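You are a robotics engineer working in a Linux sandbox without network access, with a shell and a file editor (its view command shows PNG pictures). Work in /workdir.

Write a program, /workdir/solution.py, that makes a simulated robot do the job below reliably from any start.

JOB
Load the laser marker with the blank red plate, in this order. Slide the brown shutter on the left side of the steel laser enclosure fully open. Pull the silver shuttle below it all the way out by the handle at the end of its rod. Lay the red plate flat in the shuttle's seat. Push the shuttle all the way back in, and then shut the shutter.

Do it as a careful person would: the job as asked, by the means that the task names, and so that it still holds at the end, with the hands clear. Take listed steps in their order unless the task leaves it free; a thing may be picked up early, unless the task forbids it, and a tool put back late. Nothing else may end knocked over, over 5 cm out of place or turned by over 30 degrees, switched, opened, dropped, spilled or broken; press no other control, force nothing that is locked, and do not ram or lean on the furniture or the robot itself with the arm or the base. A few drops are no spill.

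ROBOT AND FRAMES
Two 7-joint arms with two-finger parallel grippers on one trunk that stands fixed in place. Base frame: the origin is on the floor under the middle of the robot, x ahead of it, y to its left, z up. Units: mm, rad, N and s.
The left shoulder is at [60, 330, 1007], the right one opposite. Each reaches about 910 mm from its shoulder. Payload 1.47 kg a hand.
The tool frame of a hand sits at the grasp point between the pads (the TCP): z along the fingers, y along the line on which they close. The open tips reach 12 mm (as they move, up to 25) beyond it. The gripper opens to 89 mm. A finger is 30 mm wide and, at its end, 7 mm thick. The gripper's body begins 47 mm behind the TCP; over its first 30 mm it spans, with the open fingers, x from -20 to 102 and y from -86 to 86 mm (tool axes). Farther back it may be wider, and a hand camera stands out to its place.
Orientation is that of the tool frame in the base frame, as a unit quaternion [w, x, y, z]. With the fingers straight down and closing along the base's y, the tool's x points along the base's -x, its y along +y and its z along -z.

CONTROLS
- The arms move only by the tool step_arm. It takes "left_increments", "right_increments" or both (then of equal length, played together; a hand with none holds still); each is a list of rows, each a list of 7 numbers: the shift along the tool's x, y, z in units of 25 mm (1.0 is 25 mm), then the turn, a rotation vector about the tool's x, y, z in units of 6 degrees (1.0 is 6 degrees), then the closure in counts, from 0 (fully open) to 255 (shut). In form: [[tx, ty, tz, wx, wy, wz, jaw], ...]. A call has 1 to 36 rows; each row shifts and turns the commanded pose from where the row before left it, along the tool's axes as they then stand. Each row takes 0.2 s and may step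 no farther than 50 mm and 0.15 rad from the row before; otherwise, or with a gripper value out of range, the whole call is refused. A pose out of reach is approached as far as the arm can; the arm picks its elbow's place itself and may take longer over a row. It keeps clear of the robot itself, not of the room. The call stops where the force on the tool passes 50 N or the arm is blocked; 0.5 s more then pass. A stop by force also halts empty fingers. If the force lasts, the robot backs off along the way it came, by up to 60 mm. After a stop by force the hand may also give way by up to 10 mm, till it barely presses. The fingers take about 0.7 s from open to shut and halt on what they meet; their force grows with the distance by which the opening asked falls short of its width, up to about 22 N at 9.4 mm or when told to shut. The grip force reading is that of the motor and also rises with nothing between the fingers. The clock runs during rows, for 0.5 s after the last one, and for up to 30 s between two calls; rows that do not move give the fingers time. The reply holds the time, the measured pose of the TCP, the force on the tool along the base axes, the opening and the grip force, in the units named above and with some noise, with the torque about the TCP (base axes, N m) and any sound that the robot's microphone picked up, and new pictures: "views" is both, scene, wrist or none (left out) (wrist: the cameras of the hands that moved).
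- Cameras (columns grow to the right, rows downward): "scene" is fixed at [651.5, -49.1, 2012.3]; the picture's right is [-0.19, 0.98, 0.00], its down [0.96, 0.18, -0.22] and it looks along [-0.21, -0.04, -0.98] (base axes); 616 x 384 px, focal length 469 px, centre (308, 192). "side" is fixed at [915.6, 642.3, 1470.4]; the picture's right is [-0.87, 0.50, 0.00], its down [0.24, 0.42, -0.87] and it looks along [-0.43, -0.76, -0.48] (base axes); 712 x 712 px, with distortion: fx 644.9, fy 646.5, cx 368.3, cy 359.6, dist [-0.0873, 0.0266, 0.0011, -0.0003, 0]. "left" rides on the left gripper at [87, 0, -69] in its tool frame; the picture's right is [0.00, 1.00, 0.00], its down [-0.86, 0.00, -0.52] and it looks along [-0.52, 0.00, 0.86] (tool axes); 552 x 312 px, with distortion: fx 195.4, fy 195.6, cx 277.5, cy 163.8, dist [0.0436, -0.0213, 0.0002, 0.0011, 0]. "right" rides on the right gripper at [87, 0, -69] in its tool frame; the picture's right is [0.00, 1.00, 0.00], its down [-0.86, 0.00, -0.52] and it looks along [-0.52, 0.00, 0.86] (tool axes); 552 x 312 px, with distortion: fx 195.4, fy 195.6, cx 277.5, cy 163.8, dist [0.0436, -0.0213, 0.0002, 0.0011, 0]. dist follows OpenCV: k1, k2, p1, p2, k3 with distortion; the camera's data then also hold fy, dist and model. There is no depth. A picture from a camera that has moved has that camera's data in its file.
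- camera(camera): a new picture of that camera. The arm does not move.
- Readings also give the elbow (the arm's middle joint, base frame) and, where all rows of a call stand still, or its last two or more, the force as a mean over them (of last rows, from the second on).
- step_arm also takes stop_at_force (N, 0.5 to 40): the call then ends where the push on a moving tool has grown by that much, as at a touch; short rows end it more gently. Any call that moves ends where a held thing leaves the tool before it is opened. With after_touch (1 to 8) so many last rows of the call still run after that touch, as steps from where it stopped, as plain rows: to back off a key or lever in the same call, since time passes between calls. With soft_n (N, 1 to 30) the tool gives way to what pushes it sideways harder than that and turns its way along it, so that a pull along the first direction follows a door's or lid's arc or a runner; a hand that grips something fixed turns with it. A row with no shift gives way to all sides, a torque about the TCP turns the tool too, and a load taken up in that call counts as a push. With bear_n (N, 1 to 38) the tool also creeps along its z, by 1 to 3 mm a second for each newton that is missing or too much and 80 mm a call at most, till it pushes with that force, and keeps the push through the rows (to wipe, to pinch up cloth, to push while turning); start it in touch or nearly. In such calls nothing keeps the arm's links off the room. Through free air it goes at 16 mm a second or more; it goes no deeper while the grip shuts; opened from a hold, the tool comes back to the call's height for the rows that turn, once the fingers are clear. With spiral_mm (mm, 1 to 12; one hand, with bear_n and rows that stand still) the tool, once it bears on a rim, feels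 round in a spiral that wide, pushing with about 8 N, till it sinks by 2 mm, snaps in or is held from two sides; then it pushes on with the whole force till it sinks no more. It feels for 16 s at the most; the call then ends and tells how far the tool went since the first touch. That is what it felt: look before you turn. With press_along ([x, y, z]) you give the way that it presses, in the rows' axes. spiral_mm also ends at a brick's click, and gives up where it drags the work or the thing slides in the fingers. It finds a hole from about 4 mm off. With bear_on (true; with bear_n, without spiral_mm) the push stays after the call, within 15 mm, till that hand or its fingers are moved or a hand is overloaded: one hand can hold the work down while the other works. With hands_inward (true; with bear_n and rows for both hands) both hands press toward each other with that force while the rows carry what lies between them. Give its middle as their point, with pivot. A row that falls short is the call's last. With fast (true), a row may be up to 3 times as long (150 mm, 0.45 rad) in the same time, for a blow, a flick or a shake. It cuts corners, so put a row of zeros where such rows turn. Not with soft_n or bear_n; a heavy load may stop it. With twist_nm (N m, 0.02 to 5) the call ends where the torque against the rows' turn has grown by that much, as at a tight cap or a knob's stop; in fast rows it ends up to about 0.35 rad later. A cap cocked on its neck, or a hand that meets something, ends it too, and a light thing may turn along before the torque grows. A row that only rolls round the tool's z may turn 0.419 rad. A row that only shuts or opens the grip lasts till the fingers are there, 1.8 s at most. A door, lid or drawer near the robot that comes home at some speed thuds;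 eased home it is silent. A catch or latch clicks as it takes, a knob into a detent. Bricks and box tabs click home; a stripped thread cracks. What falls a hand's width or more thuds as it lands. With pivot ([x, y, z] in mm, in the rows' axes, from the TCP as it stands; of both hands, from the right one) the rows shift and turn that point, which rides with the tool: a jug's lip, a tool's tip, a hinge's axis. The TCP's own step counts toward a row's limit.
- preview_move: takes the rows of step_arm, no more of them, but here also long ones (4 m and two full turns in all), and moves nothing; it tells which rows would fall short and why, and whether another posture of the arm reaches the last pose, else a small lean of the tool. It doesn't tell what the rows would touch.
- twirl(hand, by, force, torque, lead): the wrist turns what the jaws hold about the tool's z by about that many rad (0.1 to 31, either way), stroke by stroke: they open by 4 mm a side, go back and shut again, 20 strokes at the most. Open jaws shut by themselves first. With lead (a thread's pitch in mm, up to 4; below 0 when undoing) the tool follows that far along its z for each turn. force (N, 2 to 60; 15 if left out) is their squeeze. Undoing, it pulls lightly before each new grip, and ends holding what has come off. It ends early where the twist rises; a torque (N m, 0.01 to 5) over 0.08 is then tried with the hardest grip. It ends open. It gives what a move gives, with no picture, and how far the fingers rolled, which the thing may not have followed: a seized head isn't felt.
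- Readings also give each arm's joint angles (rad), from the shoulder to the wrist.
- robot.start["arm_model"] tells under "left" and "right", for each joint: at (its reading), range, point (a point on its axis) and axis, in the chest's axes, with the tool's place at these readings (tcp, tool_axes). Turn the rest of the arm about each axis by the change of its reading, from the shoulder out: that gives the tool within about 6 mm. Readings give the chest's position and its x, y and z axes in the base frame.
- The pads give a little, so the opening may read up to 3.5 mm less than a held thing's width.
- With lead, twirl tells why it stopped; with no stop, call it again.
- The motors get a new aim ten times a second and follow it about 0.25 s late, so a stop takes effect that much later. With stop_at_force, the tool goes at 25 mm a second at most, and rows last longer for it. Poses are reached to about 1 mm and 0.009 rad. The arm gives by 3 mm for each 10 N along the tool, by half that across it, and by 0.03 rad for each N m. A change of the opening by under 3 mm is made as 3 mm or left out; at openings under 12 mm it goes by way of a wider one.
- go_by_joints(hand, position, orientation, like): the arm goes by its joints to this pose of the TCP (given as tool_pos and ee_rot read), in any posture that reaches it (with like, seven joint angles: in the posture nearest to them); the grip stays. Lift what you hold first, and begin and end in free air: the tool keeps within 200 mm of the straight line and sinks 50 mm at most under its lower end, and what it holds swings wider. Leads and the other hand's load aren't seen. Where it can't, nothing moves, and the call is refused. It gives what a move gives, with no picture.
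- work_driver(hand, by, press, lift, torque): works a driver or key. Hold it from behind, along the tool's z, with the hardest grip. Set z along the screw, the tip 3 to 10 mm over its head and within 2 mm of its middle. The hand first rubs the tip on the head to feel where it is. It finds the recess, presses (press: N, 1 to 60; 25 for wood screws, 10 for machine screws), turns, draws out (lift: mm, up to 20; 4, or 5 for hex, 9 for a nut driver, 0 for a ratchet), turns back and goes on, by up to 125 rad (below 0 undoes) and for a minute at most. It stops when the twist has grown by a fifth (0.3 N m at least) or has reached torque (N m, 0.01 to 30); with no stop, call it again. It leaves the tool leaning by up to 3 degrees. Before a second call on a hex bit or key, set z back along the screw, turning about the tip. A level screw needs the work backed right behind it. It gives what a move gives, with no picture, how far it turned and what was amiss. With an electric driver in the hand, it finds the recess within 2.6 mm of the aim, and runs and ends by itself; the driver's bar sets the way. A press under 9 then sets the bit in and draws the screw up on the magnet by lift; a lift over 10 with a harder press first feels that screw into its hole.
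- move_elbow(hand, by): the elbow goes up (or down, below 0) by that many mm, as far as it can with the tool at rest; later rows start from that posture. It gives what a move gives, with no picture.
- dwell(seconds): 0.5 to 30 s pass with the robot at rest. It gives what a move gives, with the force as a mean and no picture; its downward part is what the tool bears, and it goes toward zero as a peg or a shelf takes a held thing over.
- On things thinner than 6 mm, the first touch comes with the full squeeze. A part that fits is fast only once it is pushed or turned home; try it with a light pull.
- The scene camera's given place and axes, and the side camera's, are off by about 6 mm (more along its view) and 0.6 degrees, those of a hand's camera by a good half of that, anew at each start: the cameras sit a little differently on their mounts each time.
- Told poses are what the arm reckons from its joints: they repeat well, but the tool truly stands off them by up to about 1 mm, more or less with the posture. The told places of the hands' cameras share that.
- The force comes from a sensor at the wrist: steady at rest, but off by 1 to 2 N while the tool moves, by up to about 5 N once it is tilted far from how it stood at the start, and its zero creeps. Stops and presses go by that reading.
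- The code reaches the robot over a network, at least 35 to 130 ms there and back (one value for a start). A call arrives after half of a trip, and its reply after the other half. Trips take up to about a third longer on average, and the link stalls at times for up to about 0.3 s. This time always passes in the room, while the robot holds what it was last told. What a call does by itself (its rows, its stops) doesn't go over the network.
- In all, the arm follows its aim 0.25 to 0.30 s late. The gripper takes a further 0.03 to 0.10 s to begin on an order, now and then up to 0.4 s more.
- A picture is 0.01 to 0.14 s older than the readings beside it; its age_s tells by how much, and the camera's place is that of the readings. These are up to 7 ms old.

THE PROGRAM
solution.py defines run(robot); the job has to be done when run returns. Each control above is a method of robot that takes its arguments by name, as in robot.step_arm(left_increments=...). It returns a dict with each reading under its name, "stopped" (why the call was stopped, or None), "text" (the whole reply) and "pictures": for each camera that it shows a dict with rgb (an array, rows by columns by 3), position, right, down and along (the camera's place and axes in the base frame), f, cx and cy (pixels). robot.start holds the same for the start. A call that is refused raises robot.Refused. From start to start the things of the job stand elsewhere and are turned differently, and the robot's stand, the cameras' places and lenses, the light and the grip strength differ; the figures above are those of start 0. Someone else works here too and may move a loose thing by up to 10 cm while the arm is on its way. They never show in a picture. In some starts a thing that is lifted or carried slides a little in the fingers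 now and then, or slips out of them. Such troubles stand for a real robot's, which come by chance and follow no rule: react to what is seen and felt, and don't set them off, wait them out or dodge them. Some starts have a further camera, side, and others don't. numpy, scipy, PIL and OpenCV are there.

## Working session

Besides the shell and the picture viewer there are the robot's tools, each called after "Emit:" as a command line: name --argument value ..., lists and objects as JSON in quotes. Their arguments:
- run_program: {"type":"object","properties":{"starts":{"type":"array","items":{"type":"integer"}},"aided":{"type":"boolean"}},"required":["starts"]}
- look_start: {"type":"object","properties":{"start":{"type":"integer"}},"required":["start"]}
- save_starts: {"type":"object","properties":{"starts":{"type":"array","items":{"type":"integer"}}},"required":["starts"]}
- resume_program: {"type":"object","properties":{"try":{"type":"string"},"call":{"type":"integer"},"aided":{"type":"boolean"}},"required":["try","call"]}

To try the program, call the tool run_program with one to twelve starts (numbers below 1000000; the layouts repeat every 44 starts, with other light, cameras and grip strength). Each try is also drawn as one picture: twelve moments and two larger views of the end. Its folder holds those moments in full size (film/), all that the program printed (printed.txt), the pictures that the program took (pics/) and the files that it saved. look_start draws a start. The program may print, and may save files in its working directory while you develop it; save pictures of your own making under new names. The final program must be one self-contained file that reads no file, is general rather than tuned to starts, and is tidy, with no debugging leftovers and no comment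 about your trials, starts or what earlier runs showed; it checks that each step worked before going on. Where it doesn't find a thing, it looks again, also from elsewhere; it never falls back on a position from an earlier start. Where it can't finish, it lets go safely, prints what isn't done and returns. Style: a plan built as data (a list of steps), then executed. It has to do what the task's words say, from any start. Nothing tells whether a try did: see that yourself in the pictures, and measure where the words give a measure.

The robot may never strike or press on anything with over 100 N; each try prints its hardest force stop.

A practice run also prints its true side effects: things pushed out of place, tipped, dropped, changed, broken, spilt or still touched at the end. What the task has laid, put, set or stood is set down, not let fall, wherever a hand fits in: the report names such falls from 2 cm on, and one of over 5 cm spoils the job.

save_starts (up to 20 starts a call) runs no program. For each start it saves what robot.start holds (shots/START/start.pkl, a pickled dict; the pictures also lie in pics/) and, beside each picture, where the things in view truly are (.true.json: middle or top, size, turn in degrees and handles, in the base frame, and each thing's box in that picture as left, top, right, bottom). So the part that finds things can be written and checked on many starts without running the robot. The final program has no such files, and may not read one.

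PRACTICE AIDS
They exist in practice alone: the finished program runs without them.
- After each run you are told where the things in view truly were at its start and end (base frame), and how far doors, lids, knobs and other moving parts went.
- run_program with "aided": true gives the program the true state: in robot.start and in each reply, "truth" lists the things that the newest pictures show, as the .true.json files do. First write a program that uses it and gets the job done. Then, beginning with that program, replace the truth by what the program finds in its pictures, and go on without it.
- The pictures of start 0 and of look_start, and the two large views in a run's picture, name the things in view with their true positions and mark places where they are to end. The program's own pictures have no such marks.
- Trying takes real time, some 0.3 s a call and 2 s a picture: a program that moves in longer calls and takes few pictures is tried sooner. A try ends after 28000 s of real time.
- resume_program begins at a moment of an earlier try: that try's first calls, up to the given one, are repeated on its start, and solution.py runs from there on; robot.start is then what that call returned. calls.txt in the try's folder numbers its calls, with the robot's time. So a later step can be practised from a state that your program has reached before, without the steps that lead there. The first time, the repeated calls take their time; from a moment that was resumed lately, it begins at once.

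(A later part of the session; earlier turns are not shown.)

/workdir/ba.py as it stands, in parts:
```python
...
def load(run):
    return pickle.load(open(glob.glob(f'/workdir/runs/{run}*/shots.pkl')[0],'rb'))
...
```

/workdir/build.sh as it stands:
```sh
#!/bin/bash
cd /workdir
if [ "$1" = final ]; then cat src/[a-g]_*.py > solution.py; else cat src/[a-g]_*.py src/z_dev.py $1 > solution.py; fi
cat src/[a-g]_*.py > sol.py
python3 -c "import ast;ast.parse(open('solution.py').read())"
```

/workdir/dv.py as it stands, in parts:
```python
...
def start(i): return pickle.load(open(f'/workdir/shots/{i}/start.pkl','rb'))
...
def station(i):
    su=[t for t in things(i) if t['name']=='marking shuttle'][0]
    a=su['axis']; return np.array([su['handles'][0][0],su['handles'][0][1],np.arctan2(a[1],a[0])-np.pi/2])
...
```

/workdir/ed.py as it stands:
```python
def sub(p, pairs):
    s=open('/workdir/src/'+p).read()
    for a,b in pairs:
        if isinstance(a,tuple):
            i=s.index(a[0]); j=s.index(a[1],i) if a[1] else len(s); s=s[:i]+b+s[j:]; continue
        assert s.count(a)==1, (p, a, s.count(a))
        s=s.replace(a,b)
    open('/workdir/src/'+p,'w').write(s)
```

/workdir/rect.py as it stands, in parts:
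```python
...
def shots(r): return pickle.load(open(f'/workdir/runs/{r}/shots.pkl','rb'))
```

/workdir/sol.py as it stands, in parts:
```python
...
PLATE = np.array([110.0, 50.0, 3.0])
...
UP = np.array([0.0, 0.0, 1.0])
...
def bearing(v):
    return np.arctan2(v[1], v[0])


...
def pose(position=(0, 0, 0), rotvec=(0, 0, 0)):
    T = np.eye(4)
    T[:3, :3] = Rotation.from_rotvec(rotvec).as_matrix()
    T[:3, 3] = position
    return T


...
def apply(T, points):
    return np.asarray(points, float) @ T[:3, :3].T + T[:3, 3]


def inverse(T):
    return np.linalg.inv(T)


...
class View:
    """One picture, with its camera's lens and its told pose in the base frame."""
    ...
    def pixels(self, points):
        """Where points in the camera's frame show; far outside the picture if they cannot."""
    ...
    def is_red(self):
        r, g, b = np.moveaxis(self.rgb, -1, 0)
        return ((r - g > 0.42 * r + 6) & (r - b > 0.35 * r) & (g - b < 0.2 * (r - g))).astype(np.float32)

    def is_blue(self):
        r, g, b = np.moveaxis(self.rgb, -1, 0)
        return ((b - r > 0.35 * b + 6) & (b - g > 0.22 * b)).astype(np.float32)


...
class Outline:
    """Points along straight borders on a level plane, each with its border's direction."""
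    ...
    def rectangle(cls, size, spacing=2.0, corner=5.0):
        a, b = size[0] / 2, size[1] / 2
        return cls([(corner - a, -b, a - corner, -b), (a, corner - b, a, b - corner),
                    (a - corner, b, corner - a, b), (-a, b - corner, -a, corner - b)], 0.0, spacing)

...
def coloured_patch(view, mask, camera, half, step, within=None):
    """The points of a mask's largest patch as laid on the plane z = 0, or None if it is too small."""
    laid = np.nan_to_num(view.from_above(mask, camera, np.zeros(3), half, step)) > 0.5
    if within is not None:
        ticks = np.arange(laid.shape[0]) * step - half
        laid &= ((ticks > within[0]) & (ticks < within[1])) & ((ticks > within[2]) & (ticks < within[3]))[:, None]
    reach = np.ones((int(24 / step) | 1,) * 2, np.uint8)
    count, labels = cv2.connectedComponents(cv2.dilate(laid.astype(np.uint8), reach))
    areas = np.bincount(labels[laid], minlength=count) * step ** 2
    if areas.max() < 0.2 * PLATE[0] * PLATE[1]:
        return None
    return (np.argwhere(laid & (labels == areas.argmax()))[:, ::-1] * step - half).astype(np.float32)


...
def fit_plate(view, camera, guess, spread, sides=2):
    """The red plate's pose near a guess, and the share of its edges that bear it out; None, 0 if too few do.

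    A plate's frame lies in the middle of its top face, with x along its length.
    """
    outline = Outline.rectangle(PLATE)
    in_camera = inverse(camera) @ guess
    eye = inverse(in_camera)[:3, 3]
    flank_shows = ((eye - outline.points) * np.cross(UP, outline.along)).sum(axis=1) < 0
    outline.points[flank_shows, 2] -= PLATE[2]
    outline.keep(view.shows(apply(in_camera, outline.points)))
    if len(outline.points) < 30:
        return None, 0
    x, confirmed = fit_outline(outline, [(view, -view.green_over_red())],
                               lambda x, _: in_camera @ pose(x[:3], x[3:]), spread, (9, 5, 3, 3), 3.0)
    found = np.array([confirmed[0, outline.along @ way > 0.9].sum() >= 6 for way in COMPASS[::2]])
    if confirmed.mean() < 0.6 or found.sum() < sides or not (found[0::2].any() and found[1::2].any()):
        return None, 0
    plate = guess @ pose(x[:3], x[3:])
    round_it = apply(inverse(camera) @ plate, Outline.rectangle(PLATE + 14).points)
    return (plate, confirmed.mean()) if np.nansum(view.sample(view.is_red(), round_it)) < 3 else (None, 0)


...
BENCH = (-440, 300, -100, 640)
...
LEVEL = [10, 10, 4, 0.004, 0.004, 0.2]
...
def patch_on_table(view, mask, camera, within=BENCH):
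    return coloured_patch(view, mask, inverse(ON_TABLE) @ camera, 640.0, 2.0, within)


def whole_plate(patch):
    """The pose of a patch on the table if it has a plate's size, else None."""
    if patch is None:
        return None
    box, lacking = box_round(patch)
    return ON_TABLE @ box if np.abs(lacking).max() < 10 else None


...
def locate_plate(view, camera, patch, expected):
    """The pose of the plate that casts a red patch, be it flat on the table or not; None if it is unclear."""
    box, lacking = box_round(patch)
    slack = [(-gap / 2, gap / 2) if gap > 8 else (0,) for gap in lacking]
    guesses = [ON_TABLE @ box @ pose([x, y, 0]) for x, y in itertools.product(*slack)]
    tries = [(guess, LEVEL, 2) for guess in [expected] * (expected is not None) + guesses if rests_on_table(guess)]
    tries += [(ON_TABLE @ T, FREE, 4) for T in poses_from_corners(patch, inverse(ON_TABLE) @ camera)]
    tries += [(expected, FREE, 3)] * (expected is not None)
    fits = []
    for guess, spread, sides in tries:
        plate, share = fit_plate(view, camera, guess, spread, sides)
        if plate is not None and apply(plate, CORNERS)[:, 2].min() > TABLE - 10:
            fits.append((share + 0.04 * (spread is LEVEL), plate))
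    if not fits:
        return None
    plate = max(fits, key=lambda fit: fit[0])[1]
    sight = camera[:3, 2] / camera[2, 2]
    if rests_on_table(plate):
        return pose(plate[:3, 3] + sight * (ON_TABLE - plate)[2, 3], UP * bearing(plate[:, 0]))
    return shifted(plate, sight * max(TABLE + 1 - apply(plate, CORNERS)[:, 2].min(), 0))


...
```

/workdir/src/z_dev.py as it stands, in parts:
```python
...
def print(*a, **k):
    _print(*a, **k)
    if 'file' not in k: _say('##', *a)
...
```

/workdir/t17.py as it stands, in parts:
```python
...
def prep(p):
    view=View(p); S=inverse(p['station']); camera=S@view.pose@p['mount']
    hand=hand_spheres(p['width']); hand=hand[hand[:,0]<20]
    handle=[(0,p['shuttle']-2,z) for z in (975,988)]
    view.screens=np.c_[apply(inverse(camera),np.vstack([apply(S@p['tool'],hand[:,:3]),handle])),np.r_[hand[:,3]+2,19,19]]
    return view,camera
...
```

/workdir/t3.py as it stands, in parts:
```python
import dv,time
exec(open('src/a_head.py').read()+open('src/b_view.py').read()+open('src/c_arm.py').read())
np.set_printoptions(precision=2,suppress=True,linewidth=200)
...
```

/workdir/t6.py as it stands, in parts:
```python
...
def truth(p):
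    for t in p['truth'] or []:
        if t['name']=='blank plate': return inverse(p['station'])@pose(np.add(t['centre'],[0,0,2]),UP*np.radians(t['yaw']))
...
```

Emit:
run_program --starts '[1012,1013,1014,1016,1018,1019,1021,1022,1024,1025,1027,1028]'

```text
start 1012: the program ran to its end; ended at 283 s after 148 calls; force stops 0; side effects: none; picture: runs/029_start1012/film.png
truly, at the start (base frame, mm): laser shutter middle [664.0, -281.0, 999.0], slid to -0.0 (shut 0.0, open 100.0); marking shuttle middle [661.0, -334.0, 948.0], slid to 0.0 (shut 0.0, open 150.0); blank plate middle [668.0, 234.0, 901.0], turned 51.0 degrees
truly, at the end (base frame, mm): laser shutter middle [664.0, -281.0, 999.0], slid to -0.0 (shut 0.0, open 100.0); marking shuttle middle [661.0, -334.0, 948.0], slid to -0.0 (shut 0.0, open 150.0); blank plate middle [661.0, -369.0, 955.0], turned 90.0 degrees
truly, parts that move: laser shutter slides from 0 (shut) to 100 (open) mm: -0 at the start, -0 to 100 on the way, -0 at the end; marking shuttle slides from 0 (shut) to 150 (open) mm: 0 at the start, 0 to 150 on the way, -0 at the end
find the laser marker
have the red plate within reach
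  the plate left the fingers
slide the shutter fully open
pull the shuttle all the way out
lay the red plate flat in the seat
  the plate left the fingers
  the plate left the fingers
push the shuttle all the way in
shut the shutter
take the hands clear
The laser marker is loaded.

start 1013: the program ran to its end; ended at 213 s after 108 calls; force stops 0; side effects: none; picture: runs/029_start1013/film.png
truly, at the start (base frame, mm): laser shutter middle [614.0, -431.0, 999.0], slid to -0.0 (shut 0.0, open 100.0); marking shuttle middle [611.0, -484.0, 948.0], slid to 0.0 (shut 0.0, open 150.0); blank plate middle [524.0, 12.0, 901.0], turned 15.0 degrees; blank plate middle [610.0, 23.0, 901.0], turned -90.0 degrees
truly, at the end (base frame, mm): laser shutter middle [614.0, -431.0, 999.0], slid to -0.0 (shut 0.0, open 100.0); marking shuttle middle [611.0, -484.0, 948.0], slid to -0.0 (shut 0.0, open 150.0); blank plate middle [612.0, -519.0, 955.0], turned -90.0 degrees
truly, parts that move: laser shutter slides from 0 (shut) to 100 (open) mm: -0 at the start, -0 to 100 on the way, -0 at the end; marking shuttle slides from 0 (shut) to 150 (open) mm: 0 at the start, 0 to 150 on the way, -0 at the end
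find the laser marker
have the red plate within reach
slide the shutter fully open
pull the shuttle all the way out
lay the red plate flat in the seat
push the shuttle all the way in
shut the shutter
take the hands clear
The laser marker is loaded.

start 1014: the program ran to its end; ended at 173 s after 86 calls; force stops 0; side effects: none; picture: runs/029_start1014/film.png
truly, at the start (base frame, mm): laser shutter middle [614.0, -331.0, 999.0], slid to -0.0 (shut 0.0, open 100.0); marking shuttle middle [611.0, -384.0, 948.0], slid to 0.0 (shut 0.0, open 150.0); blank plate middle [520.0, -105.0, 901.0], turned 173.0 degrees; blank plate middle [610.0, 159.0, 901.0], turned -90.0 degrees; electric screwdriver middle [875.0, -19.0, 1102.0], turned -90.0 degrees
truly, at the end (base frame, mm): laser shutter middle [614.0, -331.0, 999.0], slid to -0.0 (shut 0.0, open 100.0); marking shuttle middle [611.0, -384.0, 948.0], slid to -0.0 (shut 0.0, open 150.0); blank plate middle [611.0, -420.0, 955.0], turned 90.0 degrees
truly, parts that move: laser shutter slides from 0 (shut) to 100 (open) mm: -0 at the start, -0 to 100 on the way, -0 at the end; marking shuttle slides from 0 (shut) to 150 (open) mm: 0 at the start, 0 to 150 on the way, -0 at the end
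find the laser marker
have the red plate within reach
slide the shutter fully open
pull the shuttle all the way out
lay the red plate flat in the seat
push the shuttle all the way in
shut the shutter
take the hands clear
The laser marker is loaded.

start 1016: the program ran to its end; ended at 242 s after 119 calls; force stops 0; side effects: none; picture: runs/029_start1016/film.png
truly, at the start (base frame, mm): laser shutter middle [564.0, -381.0, 999.0], slid to -0.0 (shut 0.0, open 100.0); marking shuttle middle [561.0, -434.0, 948.0], slid to 0.0 (shut 0.0, open 150.0); blank plate middle [759.0, 29.0, 901.0], turned -79.0 degrees
truly, at the end (base frame, mm): laser shutter middle [564.0, -381.0, 999.0], slid to -0.0 (shut 0.0, open 100.0); marking shuttle middle [561.0, -434.0, 948.0], slid to -0.0 (shut 0.0, open 150.0); blank plate middle [561.0, -470.0, 955.0], turned -90.0 degrees
truly, parts that move: laser shutter slides from 0 (shut) to 100 (open) mm: -0 at the start, -0 to 100 on the way, -0 at the end; marking shuttle slides from 0 (shut) to 150 (open) mm: 0 at the start, 0 to 150 on the way, -0 at the end
find the laser marker
have the red plate within reach
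slide the shutter fully open
pull the shuttle all the way out
lay the red plate flat in the seat
push the shuttle all the way in
shut the shutter
take the hands clear
The laser marker is loaded.

start 1018: the program ran to its end; ended at 359 s after 188 calls; force stops 0; side effects: none; picture: runs/029_start1018/film.png
truly, at the start (base frame, mm): laser shutter middle [714.0, -331.0, 999.0], slid to -0.0 (shut 0.0, open 100.0); marking shuttle middle [711.0, -384.0, 948.0], slid to 0.0 (shut 0.0, open 150.0); blank plate middle [892.0, 73.0, 901.0], turned -92.0 degrees
truly, at the end (base frame, mm): laser shutter middle [714.0, -331.0, 999.0], slid to -0.0 (shut 0.0, open 100.0); marking shuttle middle [711.0, -384.0, 948.0], slid to 0.0 (shut 0.0, open 150.0); blank plate middle [711.0, -420.0, 955.0], turned -89.0 degrees
truly, parts that move: laser shutter slides from 0 (shut) to 100 (open) mm: -0 at the start, -0 to 100 on the way, -0 at the end; marking shuttle slides from 0 (shut) to 150 (open) mm: 0 at the start, 0 to 150 on the way, 0 at the end
find the laser marker
have the red plate within reach
  the plate left the fingers
slide the shutter fully open
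pull the shuttle all the way out
lay the red plate flat in the seat
push the shuttle all the way in
shut the shutter
take the hands clear
The laser marker is loaded.

start 1019: the program ran to its end; ended at 184 s after 87 calls; force stops 0; side effects: none; picture: runs/029_start1019/film.png
truly, at the start (base frame, mm): laser shutter middle [614.0, -431.0, 999.0], slid to -0.0 (shut 0.0, open 100.0); marking shuttle middle [611.0, -484.0, 948.0], slid to 0.0 (shut 0.0, open 150.0); blank plate middle [662.0, -39.0, 901.0], turned 14.0 degrees; blank plate middle [563.0, 90.0, 901.0], turned -90.0 degrees
truly, at the end (base frame, mm): laser shutter middle [614.0, -431.0, 999.0], slid to -0.0 (shut 0.0, open 100.0); marking shuttle middle [611.0, -484.0, 948.0], slid to -0.0 (shut 0.0, open 150.0); blank plate middle [611.0, -520.0, 955.0], turned 90.0 degrees
truly, parts that move: laser shutter slides from 0 (shut) to 100 (open) mm: -0 at the start, -0 to 100 on the way, -0 at the end; marking shuttle slides from 0 (shut) to 150 (open) mm: 0 at the start, 0 to 150 on the way, -0 at the end
find the laser marker
have the red plate within reach
slide the shutter fully open
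pull the shuttle all the way out
lay the red plate flat in the seat
push the shuttle all the way in
shut the shutter
take the hands clear
The laser marker is loaded.

start 1021: the program ran to its end; ended at 268 s after 144 calls; force stops 0; side effects: none; picture: runs/029_start1021/film.png
truly, at the start (base frame, mm): laser shutter middle [664.0, -381.0, 999.0], slid to -0.0 (shut 0.0, open 100.0); marking shuttle middle [661.0, -434.0, 948.0], slid to 0.0 (shut 0.0, open 150.0); blank plate middle [728.0, -24.0, 901.0], turned -67.0 degrees
truly, at the end (base frame, mm): laser shutter middle [664.0, -381.0, 999.0], slid to -0.0 (shut 0.0, open 100.0); marking shuttle middle [661.0, -434.0, 948.0], slid to 0.0 (shut 0.0, open 150.0); blank plate middle [661.0, -469.0, 955.0], turned -90.0 degrees
truly, parts that move: laser shutter slides from 0 (shut) to 100 (open) mm: -0 at the start, -0 to 100 on the way, -0 at the end; marking shuttle slides from 0 (shut) to 150 (open) mm: 0 at the start, 0 to 150 on the way, 0 at the end
find the laser marker
have the red plate within reach
slide the shutter fully open
pull the shuttle all the way out
lay the red plate flat in the seat
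  the plate lies 91 mm from where it was expected
  the fingers missed the plate
push the shuttle all the way in
shut the shutter
take the hands clear
The laser marker is loaded.

start 1022: the program ran to its end; ended at 207 s after 107 calls; force stops 0; side effects: none; picture: runs/029_start1022/film.png
truly, at the start (base frame, mm): laser shutter middle [564.0, -381.0, 999.0], slid to -0.0 (shut 0.0, open 100.0); marking shuttle middle [561.0, -434.0, 948.0], slid to 0.0 (shut 0.0, open 150.0); blank plate middle [509.0, -130.0, 901.0], turned 8.0 degrees
truly, at the end (base frame, mm): laser shutter middle [564.0, -381.0, 999.0], slid to -0.0 (shut 0.0, open 100.0); marking shuttle middle [561.0, -434.0, 948.0], slid to -0.0 (shut 0.0, open 150.0); blank plate middle [561.0, -471.0, 955.0], turned -90.0 degrees
truly, parts that move: laser shutter slides from 0 (shut) to 100 (open) mm: -0 at the start, -0 to 100 on the way, -0 at the end; marking shuttle slides from 0 (shut) to 150 (open) mm: 0 at the start, 0 to 150 on the way, -0 at the end
find the laser marker
have the red plate within reach
slide the shutter fully open
pull the shuttle all the way out
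lay the red plate flat in the seat
  the plate left the fingers
push the shuttle all the way in
shut the shutter
take the hands clear
The laser marker is loaded.

start 1024: the program ran to its end; ended at 230 s after 116 calls; force stops 0; side effects: none; picture: runs/029_start1024/film.png
truly, at the start (base frame, mm): laser shutter middle [664.0, -381.0, 999.0], slid to -0.0 (shut 0.0, open 100.0); marking shuttle middle [661.0, -434.0, 948.0], slid to 0.0 (shut 0.0, open 150.0); blank plate middle [583.0, 65.0, 901.0], turned -112.0 degrees; blank plate middle [660.0, 216.0, 901.0], turned -90.0 degrees
truly, at the end (base frame, mm): laser shutter middle [664.0, -381.0, 999.0], slid to -0.0 (shut 0.0, open 100.0); marking shuttle middle [661.0, -434.0, 948.0], slid to -0.0 (shut 0.0, open 150.0); blank plate middle [661.0, -469.0, 955.0], turned -89.0 degrees
truly, parts that move: laser shutter slides from 0 (shut) to 100 (open) mm: -0 at the start, -0 to 99.7 on the way, -0 at the end; marking shuttle slides from 0 (shut) to 150 (open) mm: 0 at the start, 0 to 150 on the way, -0 at the end
find the laser marker
have the red plate within reach
  the plate left the fingers
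slide the shutter fully open
pull the shuttle all the way out
lay the red plate flat in the seat
push the shuttle all the way in
shut the shutter
take the hands clear
The laser marker is loaded.

start 1025: the program ran to its end; ended at 176 s after 84 calls; force stops 0; side effects: none; picture: runs/029_start1025/film.png
truly, at the start (base frame, mm): laser shutter middle [614.0, -331.0, 999.0], slid to -0.0 (shut 0.0, open 100.0); marking shuttle middle [611.0, -384.0, 948.0], slid to 0.0 (shut 0.0, open 150.0); blank plate middle [553.0, -15.0, 901.0], turned 147.0 degrees; blank plate middle [542.0, 190.0, 901.0], turned -90.0 degrees; electric screwdriver middle [875.0, -19.0, 1102.0], turned -90.0 degrees
truly, at the end (base frame, mm): laser shutter middle [614.0, -331.0, 999.0], slid to -0.0 (shut 0.0, open 100.0); marking shuttle middle [611.0, -384.0, 948.0], slid to -0.0 (shut 0.0, open 150.0); blank plate middle [611.0, -419.0, 955.0], turned 90.0 degrees
truly, parts that move: laser shutter slides from 0 (shut) to 100 (open) mm: -0 at the start, -0 to 100 on the way, -0 at the end; marking shuttle slides from 0 (shut) to 150 (open) mm: 0 at the start, 0 to 150 on the way, -0 at the end
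find the laser marker
have the red plate within reach
slide the shutter fully open
pull the shuttle all the way out
lay the red plate flat in the seat
push the shuttle all the way in
shut the shutter
take the hands clear
The laser marker is loaded.

start 1027: the program ran to its end; ended at 182 s after 91 calls; force stops 0; side effects: none; picture: runs/029_start1027/film.png
truly, at the start (base frame, mm): laser shutter middle [664.0, -431.0, 999.0], slid to -0.0 (shut 0.0, open 100.0); marking shuttle middle [661.0, -484.0, 948.0], slid to 0.0 (shut 0.0, open 150.0); blank plate middle [659.0, -17.0, 901.0], turned -39.0 degrees
truly, at the end (base frame, mm): laser shutter middle [664.0, -431.0, 999.0], slid to -0.0 (shut 0.0, open 100.0); marking shuttle middle [661.0, -484.0, 948.0], slid to -0.0 (shut 0.0, open 150.0); blank plate middle [661.0, -520.0, 955.0], turned -90.0 degrees
truly, parts that move: laser shutter slides from 0 (shut) to 100 (open) mm: -0 at the start, -0 to 100 on the way, -0 at the end; marking shuttle slides from 0 (shut) to 150 (open) mm: 0 at the start, 0 to 150 on the way, -0 at the end
find the laser marker
have the red plate within reach
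slide the shutter fully open
pull the shuttle all the way out
lay the red plate flat in the seat
push the shuttle all the way in
shut the shutter
take the hands clear
The laser marker is loaded.

start 1028: the program ran to its end; ended at 317 s after 175 calls; force stops 0; side effects: none; picture: runs/029_start1028/film.png
truly, at the start (base frame, mm): laser shutter middle [664.0, -281.0, 999.0], slid to -0.0 (shut 0.0, open 100.0); marking shuttle middle [661.0, -334.0, 948.0], slid to 0.0 (shut 0.0, open 150.0); blank plate middle [856.0, 33.0, 901.0], turned -97.0 degrees; blank plate middle [660.0, 179.0, 901.0], turned -90.0 degrees
truly, at the end (base frame, mm): laser shutter middle [664.0, -281.0, 999.0], slid to -0.0 (shut 0.0, open 100.0); marking shuttle middle [661.0, -334.0, 948.0], slid to -0.0 (shut 0.0, open 150.0); blank plate middle [661.0, -370.0, 955.0], turned 90.0 degrees
truly, parts that move: laser shutter slides from 0 (shut) to 100 (open) mm: -0 at the start, -0 to 100 on the way, -0 at the end; marking shuttle slides from 0 (shut) to 150 (open) mm: 0 at the start, 0 to 150 on the way, -0 at the end
find the laser marker
have the red plate within reach
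  the plate lies 47 mm from where it was expected
  the plate is not where it was
  the plate is not where it was
  the plate left the fingers
slide the shutter fully open
pull the shuttle all the way out
lay the red plate flat in the seat
  the plate lies 51 mm from where it was expected
push the shuttle all the way in
shut the shutter
take the hands clear
The laser marker is loaded.
```

```bash
cd /workdir && grep -v "fit_outline\|poses_from" runs/029_start1021/log.txt | sed "s/array//g; s/ q \[[^]]*\]//; s/  */ /g; s/stopped in row \([0-9]*\).*by as much as/STOP\1/" | grep -B11 -A8 "missed" | cut -c1-200; echo; grep -E "^##|^    +(pick|rake|fit_plate|poses_from)|pic " runs/029_start1028/log.txt | sed "s/array//g; s/np.float64//; s/  */ /g; s/ cpu.*//" | sed -n 7,62p | cut -c1-170
```

```text
 fit_plate ((([-18.1, 169.4, 902.9]), ([ -0.7, -0.3, -58.6])), np.float64(1.0)) cpu 0.0
158.6 r move<come_down_on<pick_plate 3 [-33.7 196.3 931.3] F [-0.1 -0.3 0. ] w 66.0 room 11/115 
 pic 14 right see_plate<come_down_on<pick_plate 
 fit_plate ((([-17.3, 168.9, 902.2]), ([ -0.2, -0. , -58.6])), np.float64(1.0)) cpu 0.0
 fit_plate ((([-17.3, 168.9, 902.2]), ([ 0.2, 0. , 121.4])), np.float64(1.0)) cpu 0.0
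 fit_plate ((([-17.4, 169.1, 902.3]), ([ -0.6, -0.3, -58.6])), np.float64(1.0)) cpu 0.0
 fit_plate ((([-17.5, 169.2, 902.4]), ([ -0.7, -0.3, -58.6])), np.float64(1.0)) cpu 0.0
159.7 r move<come_down_on<pick_plate 1 [-34. 196.3 931.2] F [-0.1 -0.3 -0.2] w 66.0 room 10/114 
163.3 r feel<pick_plate<pick_plate 22 [-33.4 196.5 918.7] F [ 0. -0.5 0.8] w 66.3 room -2/103 STOP16 
164.1 r move<pick_plate<pick_plate 1 [-33.9 196.5 921.8] F [ 0. -0.3 0.1] w 66.0 room 1/106 
165.8 r grip<pick_plate<pick_plate 2 [-33.9 196.4 926.2] F [ 0.2 -0.5 1.3] w 0.0 room 0/110 stopped in row 2 (right hand): the held thing left the tool; the commanded 
## the fingers missed the plate
167.0 r grip<back_off 2 [-33.8 196.6 927. ] F [0.8 0.1 2.1] w 13.5 room 0/110 
169.2 r move<withdraw<back_off 6 [-34.3 196.7 966.1] F [ 0.3 -0.4 -0.3] w 14.1 room 27/149 
170.8 r traverse<travel<examine 4 [ -47.5 200. 1030.6] F [ 0.1 -0.4 0.1] w 14.1 room 40/176 
172.4 r grip<examine<find_plate 2 [ -47.5 199.9 1030.1] F [ 0.1 -0.4 -0.1] w 88.8 room 62/176 
 pic 15 right see_plate<examine<find_plate 
 fit_plate ((([ -4.7, 175.9, 901. ]), ([ 0.1, -0. , 118.6])), np.float64(0.95)) cpu 0.0
 fit_plate ((([ -4.3, 175.7, 899.8]), ([ -0.4, 1.1, -61.3])), np.float64(0.96)) cpu 0.0
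 fit_plate None cpu 0.1

 pic 4 scene find_plate<bring_plate_near 
 rake left (3, -15) [ 54. -13.35] [-59.54 7.44 -0. ] (([196.9, 229.9, 903. ]), ([ 0. , 0. , 82.9]))
 pic 5 left see_plate<come_down_on<slide_plate 
 poses_from_corners [(([205.4, 260.6, -24.4]), ([-58.7, 19. , 24.9])), (([200.2, 265.5, -17.8]), ([ 50. , 8.6, -98.9]))]
 fit_plate ((([194.9, 225.5, 907.6]), ([ 0. , -0. , 83.2])), (0.97))
 fit_plate ((([194.9, 225.5, 907.6]), ([ 0. , -0. , 83.2])), (1.0))
 fit_plate None
 fit_plate None
 fit_plate None
 fit_plate ((([194.9, 225.5, 907.6]), ([-0. , -0.3, 83.2])), (0.97))
 pic 6 left see_plate<come_down_on<slide_plate 
 poses_from_corners []
 fit_plate ((([194.7, 225.7, 908.6]), ([ 0. , -0. , 83.1])), (0.98))
 fit_plate None
 fit_plate ((([194.7, 225.7, 908.6]), ([ 0. , -0. , 83.1])), (1.0))
 fit_plate ((([194.7, 225.3, 908.3]), ([ 1. , -0.5, 83.2])), (0.98))
 pic 7 left see_plate<rake_plate<rake_plate 
 poses_from_corners [(([165. , 287.2, -61.5]), ([ 50.1, 19.6, -47.9])), (([174.5, 279.1, -51. ]), ([-51.7, 13.7, -4.8])), (([165.5, 275.4, -7. ]), ([ 52.8, -2.4, -113.2])
 fit_plate None
 fit_plate ((([134.6, 278.4, 903. ]), ([ -0. , -0. , 157.5])), (0.75))
 fit_plate None
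 fit_plate None
 fit_plate None
 pick left (-1, 20, -18) (([134.6, 278.4, 903. ]), ([ 0. , 0. , 157.5])) blue (([ -1., 377., 903.]), ([ 0., 0., 90.]))
 pic 8 left see_plate<come_down_on<pick_plate 
 poses_from_corners [(([152.2, 233.7, -2.7]), ([ -1.5, -16.1, -111.3])), (([153.4, 242.6, -2.5]), ([ 25.7, 15.7, -111.6]))]
 fit_plate None
 fit_plate ((([151.6, 236.5, 907.8]), ([ 0. , -0. , 67.5])), (1.0))
 fit_plate ((([151.6, 236.2, 908.8]), ([ -1. , -3.2, -112.4])), (1.0))
 fit_plate ((([151.3, 236.5, 908.8]), ([ -0.2, 5.7, -112.5])), (0.96))
 fit_plate None
## the plate lies 47 mm from where it was expected
 rake left (3, 0) [ 40. -22.46] [-55.45 22.93 -0. ] (([150.7, 236.8, 903. ]), ([ 0. , 0. , 67.5]))
 pic 9 left see_plate<come_down_on<slide_plate 
 poses_from_corners [(([ 78.8, 177.1, -172.9]), ([ 17.5, -25. , -9.5])), (([ 92.3, 177.1, -153.3]), ([-49.9, -1.6, -26.4]))]
 fit_plate ((([150. , 236.9, 908.2]), ([-0. , -0. , 67.3])), (1.0))
 fit_plate None
 fit_plate None
 fit_plate ((([109.8, 219.5, 903.1]), ([ 0. , 0. , 157.2])), (1.0))
 fit_plate None
 fit_plate None
 fit_plate None
 fit_plate ((([150.1, 236.9, 908.2]), ([-0.1, 0. , 67.3])), (1.0))
 pic 10 left see_plate<come_down_on<slide_plate 
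## the plate is not where it was
 pic 11 left see_plate<examine<find_plate 
 poses_from_corners [(([153.4, 237.3, -6.6]), ([ 3.8, -16.8, -112.5])), (([152.4, 239.4, -6.6]), ([ 9.8, 17.5, -112.6]))]
 fit_plate ((([151.8, 237.7, 906.9]), ([ 0. , 0. , 67.5])), (1.0))
 fit_plate ((([152. , 237.5, 907.8]), ([ -0.5, -5.4, -112.5])), (1.0))
 fit_plate ((([151.5, 237.8, 907.7]), ([ -0.1, 5.9, -112.5])), (1.0))
 rake left (3, 0) [ 40. -22.45] [-55.45 22.92 -0. ] (([150.9, 237.2, 903. ]), ([ 0. , 0. , 67.5]))
 pic 12 left see_plate<come_down_on<slide_plate 
 poses_from_corners [(([121. , 195.4, -75.8]), ([ 77.7, -2.3, -99.8])), (([114.3, 193.9, -75. ]), ([ 48.3, -25.2, -8. ])), (([122.8, 189.4, -75.6]), ([-69.8, -2.8, -50.2]
 fit_plate ((([150.3, 237.4, 907.6]), ([-0. , -0. , 67.3])), (1.0))
 fit_plate None
 fit_plate None
```

```bash
cd /workdir && cat t17.py
```

```text
import sys,pickle,glob
from sol import *
from t6 import truth
np.set_printoptions(precision=1,suppress=True,linewidth=200)
def prep(p):
    view=View(p); S=inverse(p['station']); camera=S@view.pose@p['mount']
    hand=hand_spheres(p['width']); hand=hand[hand[:,0]<20]
    handle=[(0,p['shuttle']-2,z) for z in (975,988)]
    view.screens=np.c_[apply(inverse(camera),np.vstack([apply(S@p['tool'],hand[:,:3]),handle])),np.r_[hand[:,3]+2,19,19]]
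    return view,camera
def job(f):
    out=[]
    sh=pickle.load(open(f,'rb'))
    for i,p in enumerate(sh):
        if not p['tag'].startswith('see_plate') or not p['truth']: continue
        T=truth(p); tilt=[t.get('tilt') for t in p['truth'] if t['name']=='blank plate']
        if T is None: continue
        view,camera=prep(p); patch=patch_on_table(view,view.is_red(),camera)
        if patch is None: continue
        expected=p['plate'] if 'come_down' in p['tag'] else None
        box, lacking = box_round(patch)
        slack = [(-gap / 2, gap / 2) if gap > 8 else (0,) for gap in lacking]
        guesses = [ON_TABLE @ box @ pose([x, y, 0]) for x, y in itertools.product(*slack)]
        tries = [(guess, LEVEL, 2) for guess in [expected] * (expected is not None) + guesses if rests_on_table(guess)]
        tries += [(ON_TABLE @ G, FREE, 4) for G in poses_from_corners(patch, inverse(ON_TABLE) @ camera)]
        tries += [(expected, FREE, 3)] * (expected is not None)
        res=[]
        for g,s,n in tries:
            P,share=fit_plate(view,camera,g,s,n)
            if P is not None: res.append('%s%d %.2f e%.0f z%+.0f t%.0f'%('L' if s is LEVEL else 'F',n,share,np.linalg.norm((P-T)[:2,3]),(P-T)[2,3],np.degrees(np.arccos(min(P[2,2],1)))))
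        out.append((f[5:16],i,tilt[0],T[2,3],res))
    return out
if __name__=='__main__':
    from multiprocessing import Pool
    fs=[f for run in sys.argv[1:] for f in sorted(glob.glob(f'runs/{run}*/shots.pkl'))]
    with Pool(2) as pl: R=[r for o in pl.map(job,fs) for r in o]
    pickle.dump(R,open('t17.pkl','wb'))
    for r in R:
        if r[2]: print(r[0],r[1],'tilt',r[2],' | '.join(r[4]))
```

```bash
cd /workdir && cp sol.py sol_old.py && python3 - <<'E'
from ed import sub
sub('b_view.py', [
("""    \"\"\"The red plate's pose near a guess, and the share of its edges that bear it out; None, 0 if too few do.""",
 """    \"\"\"The red plate's pose near a guess, and how many points of its edges bear it out; None, 0 if too few do."""),
("return (plate, confirmed.mean()) if","return (plate, confirmed.sum()) if")])
sub('f_plate.py', [
("        plate, share = fit_plate(view, camera, guess, spread, sides)","        plate, support = fit_plate(view, camera, guess, spread, sides)"),
("fits.append((share + 0.04 * (spread is LEVEL), plate))","fits.append((support + 5 * (spread is LEVEL), plate))")])
E
./build.sh; cat > t19.py <<'E'
import sys,pickle,glob
import sol_old
from t17 import *
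def job(f):
    out=[]
    for i,p in enumerate(pickle.load(open(f,'rb'))):
        if not p['tag'].startswith('see_plate<'): continue
        T=truth(p) if p['truth'] else None
        view,camera=prep(p); patch=patch_on_table(view,view.is_red(),camera)
        if patch is None: continue
        expected=p['plate'] if 'come_down' in p['tag'] else None
        A=sol_old.locate_plate(view,camera,patch,expected); B=locate_plate(view,camera,patch,expected)
        tilt=[t.get('tilt') for t in p['truth'] or [] if t['name']=='blank plate']
        out.append((f[5:-10],i,T,tilt,A,B))
    return out
if __name__=='__main__':
    from multiprocessing import Pool
    fs=[f for run in sys.argv[1:] for f in sorted(glob.glob(f'runs/{run}*/shots.pkl'))]
    with Pool(2) as pl: R=[r for o in pl.map(job,fs) for r in o]
    pickle.dump(R,open('t19.pkl','wb'))
    d=lambda P:None if P is None else (P[:3,3].round(0).tolist(),round(np.degrees(bearing(P[:,0]))%180),round(np.degrees(np.arccos(min(P[2,2],1)))))
    bad=[0,0]
    for f,i,T,tilt,A,B in R:
        for k,P in enumerate((A,B)):
            if P is not None and T is not None and (np.linalg.norm((P-T)[:2,3])>6 or abs(d(P)[2]-tilt[0])>8): bad[k]+=1
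        if A is not None and (np.linalg.norm((A-B)[:3,3])>3 or abs(d(A)[2]-d(B)[2])>4): print(f,i,'true',d(T),tilt,'old',d(A),'new',d(B))
    print(len(R),'none',sum(r[4] is None for r in R),'bad old/new',bad)
E
OMP_NUM_THREADS=1 python3 t19.py 014 020 027 028 029 026 2>&1 | tail -40
```

```text
014_start6 6 true ([180.0, 315.0, 903.0], 88, 0) [0, 0] old ([180.0, 317.0, 903.0], 88, 0) new ([178.0, 314.0, 903.0], 88, 0)
027_start7 61 true ([-28.0, 62.0, 939.0], 155, 0) [39, 0] old ([-32.0, 62.0, 941.0], 155, 41) new ([-29.0, 62.0, 936.0], 155, 39)
663 none 4 bad old/new [13, 13]
```

```bash
cd /workdir && cat > t20.py <<'E'
from t17 import *
sh=pickle.load(open('runs/029_start1028/shots.pkl','rb'))
import sol
ims=[]
for i in (7,9,10,12):
    p=sh[i]; view,camera=prep(p); patch=patch_on_table(view,view.is_red(),camera)
    fp=sol.fit_plate; got=[]
    def spy(*a):
        r=fp(*a)
        if r[0] is not None: got.append(r); print(i,r[0][:3,3],np.degrees(bearing(r[0][:,0])).round(),r[1])
        return r
    sol.fit_plate=spy
    if patch is not None: sol.locate_plate(view,camera,patch,p['plate'] if 'come_down' in p['tag'] else None)
    sol.fit_plate=fp
    im=cv2.resize(np.ascontiguousarray(p['rgb'][...,::-1]),None,fx=1.5,fy=1.5)
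    for (P,_),col in zip(got,[(0,255,255),(255,255,0),(255,0,255),(0,255,0)]):
        for u,v in view.pixels(apply(inverse(camera)@P,Outline.rectangle(PLATE,5).points)): cv2.circle(im,(int(u*1.5),int(v*1.5)),1,col,-1)
    ims.append(im[100:,150:700])
cv2.imwrite('v/a.png',np.vstack([np.hstack(ims[:2]),np.hstack(ims[2:])]))
E
python3 t20.py
```

```text
7 [134.6 278.4 903. ] 158.0 44
9 [150.  236.9 908.2] 67.0 66
9 [109.8 219.5 903.1] 157.0 32
9 [150.1 236.9 908.2] 67.0 66
12 [150.3 237.4 907.6] 67.0 67
12 [110.1 220.  903. ] 157.0 33
12 [150.3 237.4 907.7] 67.0 67
```

View /workdir/v/a.png

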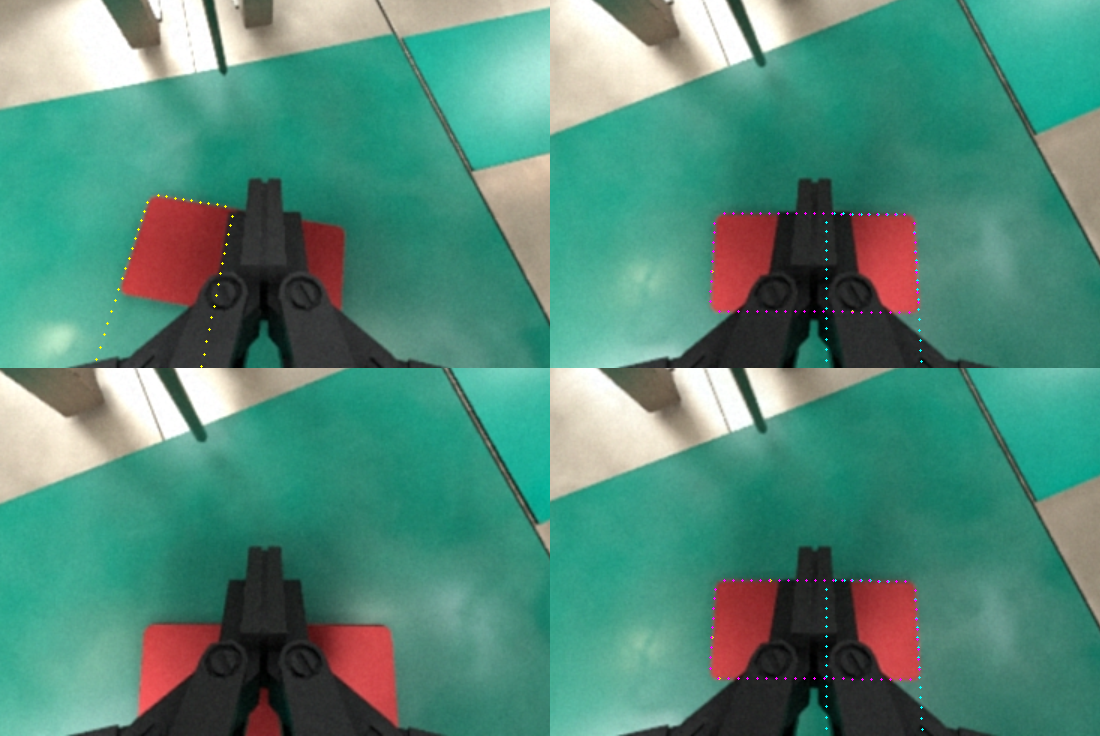

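```bash
cd /workdir && cp sol.py sol_old.py && python3 - <<'E'
from ed import sub
sub('b_view.py', [
("""    \"\"\"The points of a mask's largest patch as laid on the plane z = 0, or None if it is too small.\"\"\"""",
 """    \"\"\"The points of a mask's largest patch as laid on the plane z = 0, or None if it is too small.

    Pieces that a pair of fingers could hide from each other count as one patch.
    \"\"\""""),
("int(24 / step)","int(50 / step)")])
E
./build.sh; python3 t20.py; sed -i 's/A=sol_old.locate_plate(view,camera,patch,expected)/po=sol_old.patch_on_table(view,view.is_red(),camera); A=None if po is None else sol_old.locate_plate(view,camera,po,expected)/; s/if A is not None and (np/if (A is None)!=(B is None) or A is not None and (np/' t19.py; OMP_NUM_THREADS=1 python3 t19.py 014 020 027 028 029 026 2>&1 | tail -20; cat > t21.py <<'E'
import dv,sol_old
from sol import *
for i in range(44):
    s=dv.start(i); st=dv.station(i); S=pose([*st[:2],0],UP*st[2]); out=[]
    for n in ('scene','side'):
        if n in s['pictures']:
            v=View(s['pictures'][n]); cam=inverse(S)@v.pose
            for m,w in ((v.is_red(),BENCH),(v.is_blue(),(-130,280,90,635))):
                a=sol_old.whole_plate(sol_old.patch_on_table(v,m,cam,w)); b=whole_plate(patch_on_table(v,m,cam,w))
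                if (a is None)!=(b is None) or a is not None and np.abs(a-b).max()>1: print(i,n,w[0],a is None,b is None)
print('done')
E
python3 t21.py
```

```text
7 [149.2 237.7 907.7] 67.0 65
9 [150.  236.9 908.2] 67.0 66
9 [150.  236.9 908.2] 67.0 64
9 [150.1 236.9 908.2] 67.0 66
10 [149.9 237.6 907. ] 67.0 59
10 [149.9 237.6 907. ] 67.0 59
10 [150.  237.8 907. ] 67.0 59
12 [150.3 237.4 907.6] 67.0 67
12 [150.3 237.4 907.6] 67.0 65
12 [150.3 237.4 907.7] 67.0 67
029_start1028 7 true None [] old ([135.0, 278.0, 903.0], 158, 0) new ([151.0, 237.0, 903.0], 67, 0)
029_start1028 10 true None [] old None new ([150.0, 237.0, 903.0], 67, 0)
029_start1028 13 true None [] old None new ([150.0, 237.0, 903.0], 67, 0)
666 none 7 bad old/new [13, 13]
done
```

```bash
cd /workdir && python3 - <<'E'
import pickle,numpy as np
R=pickle.load(open('t19.pkl','rb'))
d=lambda P:(P[:3,3].round(0).tolist(),round(np.degrees(np.arctan2(P[1,0],P[0,0]))%180),round(np.degrees(np.arccos(min(P[2,2],1)))))
for f,i,T,tilt,A,B in R:
    if B is not None and T is not None and (np.linalg.norm((B-T)[:2,3])>6 or abs(d(B)[2]-tilt[0])>8): print(f,i,d(T)[:2],tilt[0],d(B))
E
```

```text
014_start16 5 ([194.0, 226.0, 903.0], 83) 0 ([200.0, 222.0, 903.0], 83, 0)
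014_start16 6 ([194.0, 226.0, 903.0], 83) 0 ([200.0, 222.0, 903.0], 83, 0)
014_start16 7 ([194.0, 226.0, 903.0], 83) 0 ([197.0, 218.0, 903.0], 83, 0)
014_start16 8 ([153.0, 221.0, 903.0], 104) 0 ([160.0, 218.0, 903.0], 104, 0)
014_start16 9 ([153.0, 221.0, 903.0], 104) 0 ([153.0, 215.0, 903.0], 104, 0)
014_start16 10 ([153.0, 221.0, 903.0], 104) 0 ([153.0, 215.0, 903.0], 104, 0)
014_start16 11 ([139.0, 225.0, 903.0], 104) 0 ([138.0, 219.0, 903.0], 104, 0)
014_start16 12 ([139.0, 225.0, 903.0], 104) 0 ([139.0, 219.0, 903.0], 104, 0)
014_start16 13 ([139.0, 225.0, 903.0], 104) 0 ([139.0, 219.0, 903.0], 104, 0)
014_start16 16 ([-98.0, 215.0, 903.0], 90) 0 ([-99.0, 209.0, 903.0], 90, 0)
027_start34 77 ([0.0, -17.0, 959.0], 92) 1 ([6.0, -14.0, 953.0], 92, 0)
027_start34 79 ([0.0, -18.0, 959.0], 92) 1 ([6.0, -16.0, 953.0], 92, 0)
027_start41 11 ([-51.0, 88.0, 909.0], 104) 9 ([-48.0, 84.0, 903.0], 105, 0)
```

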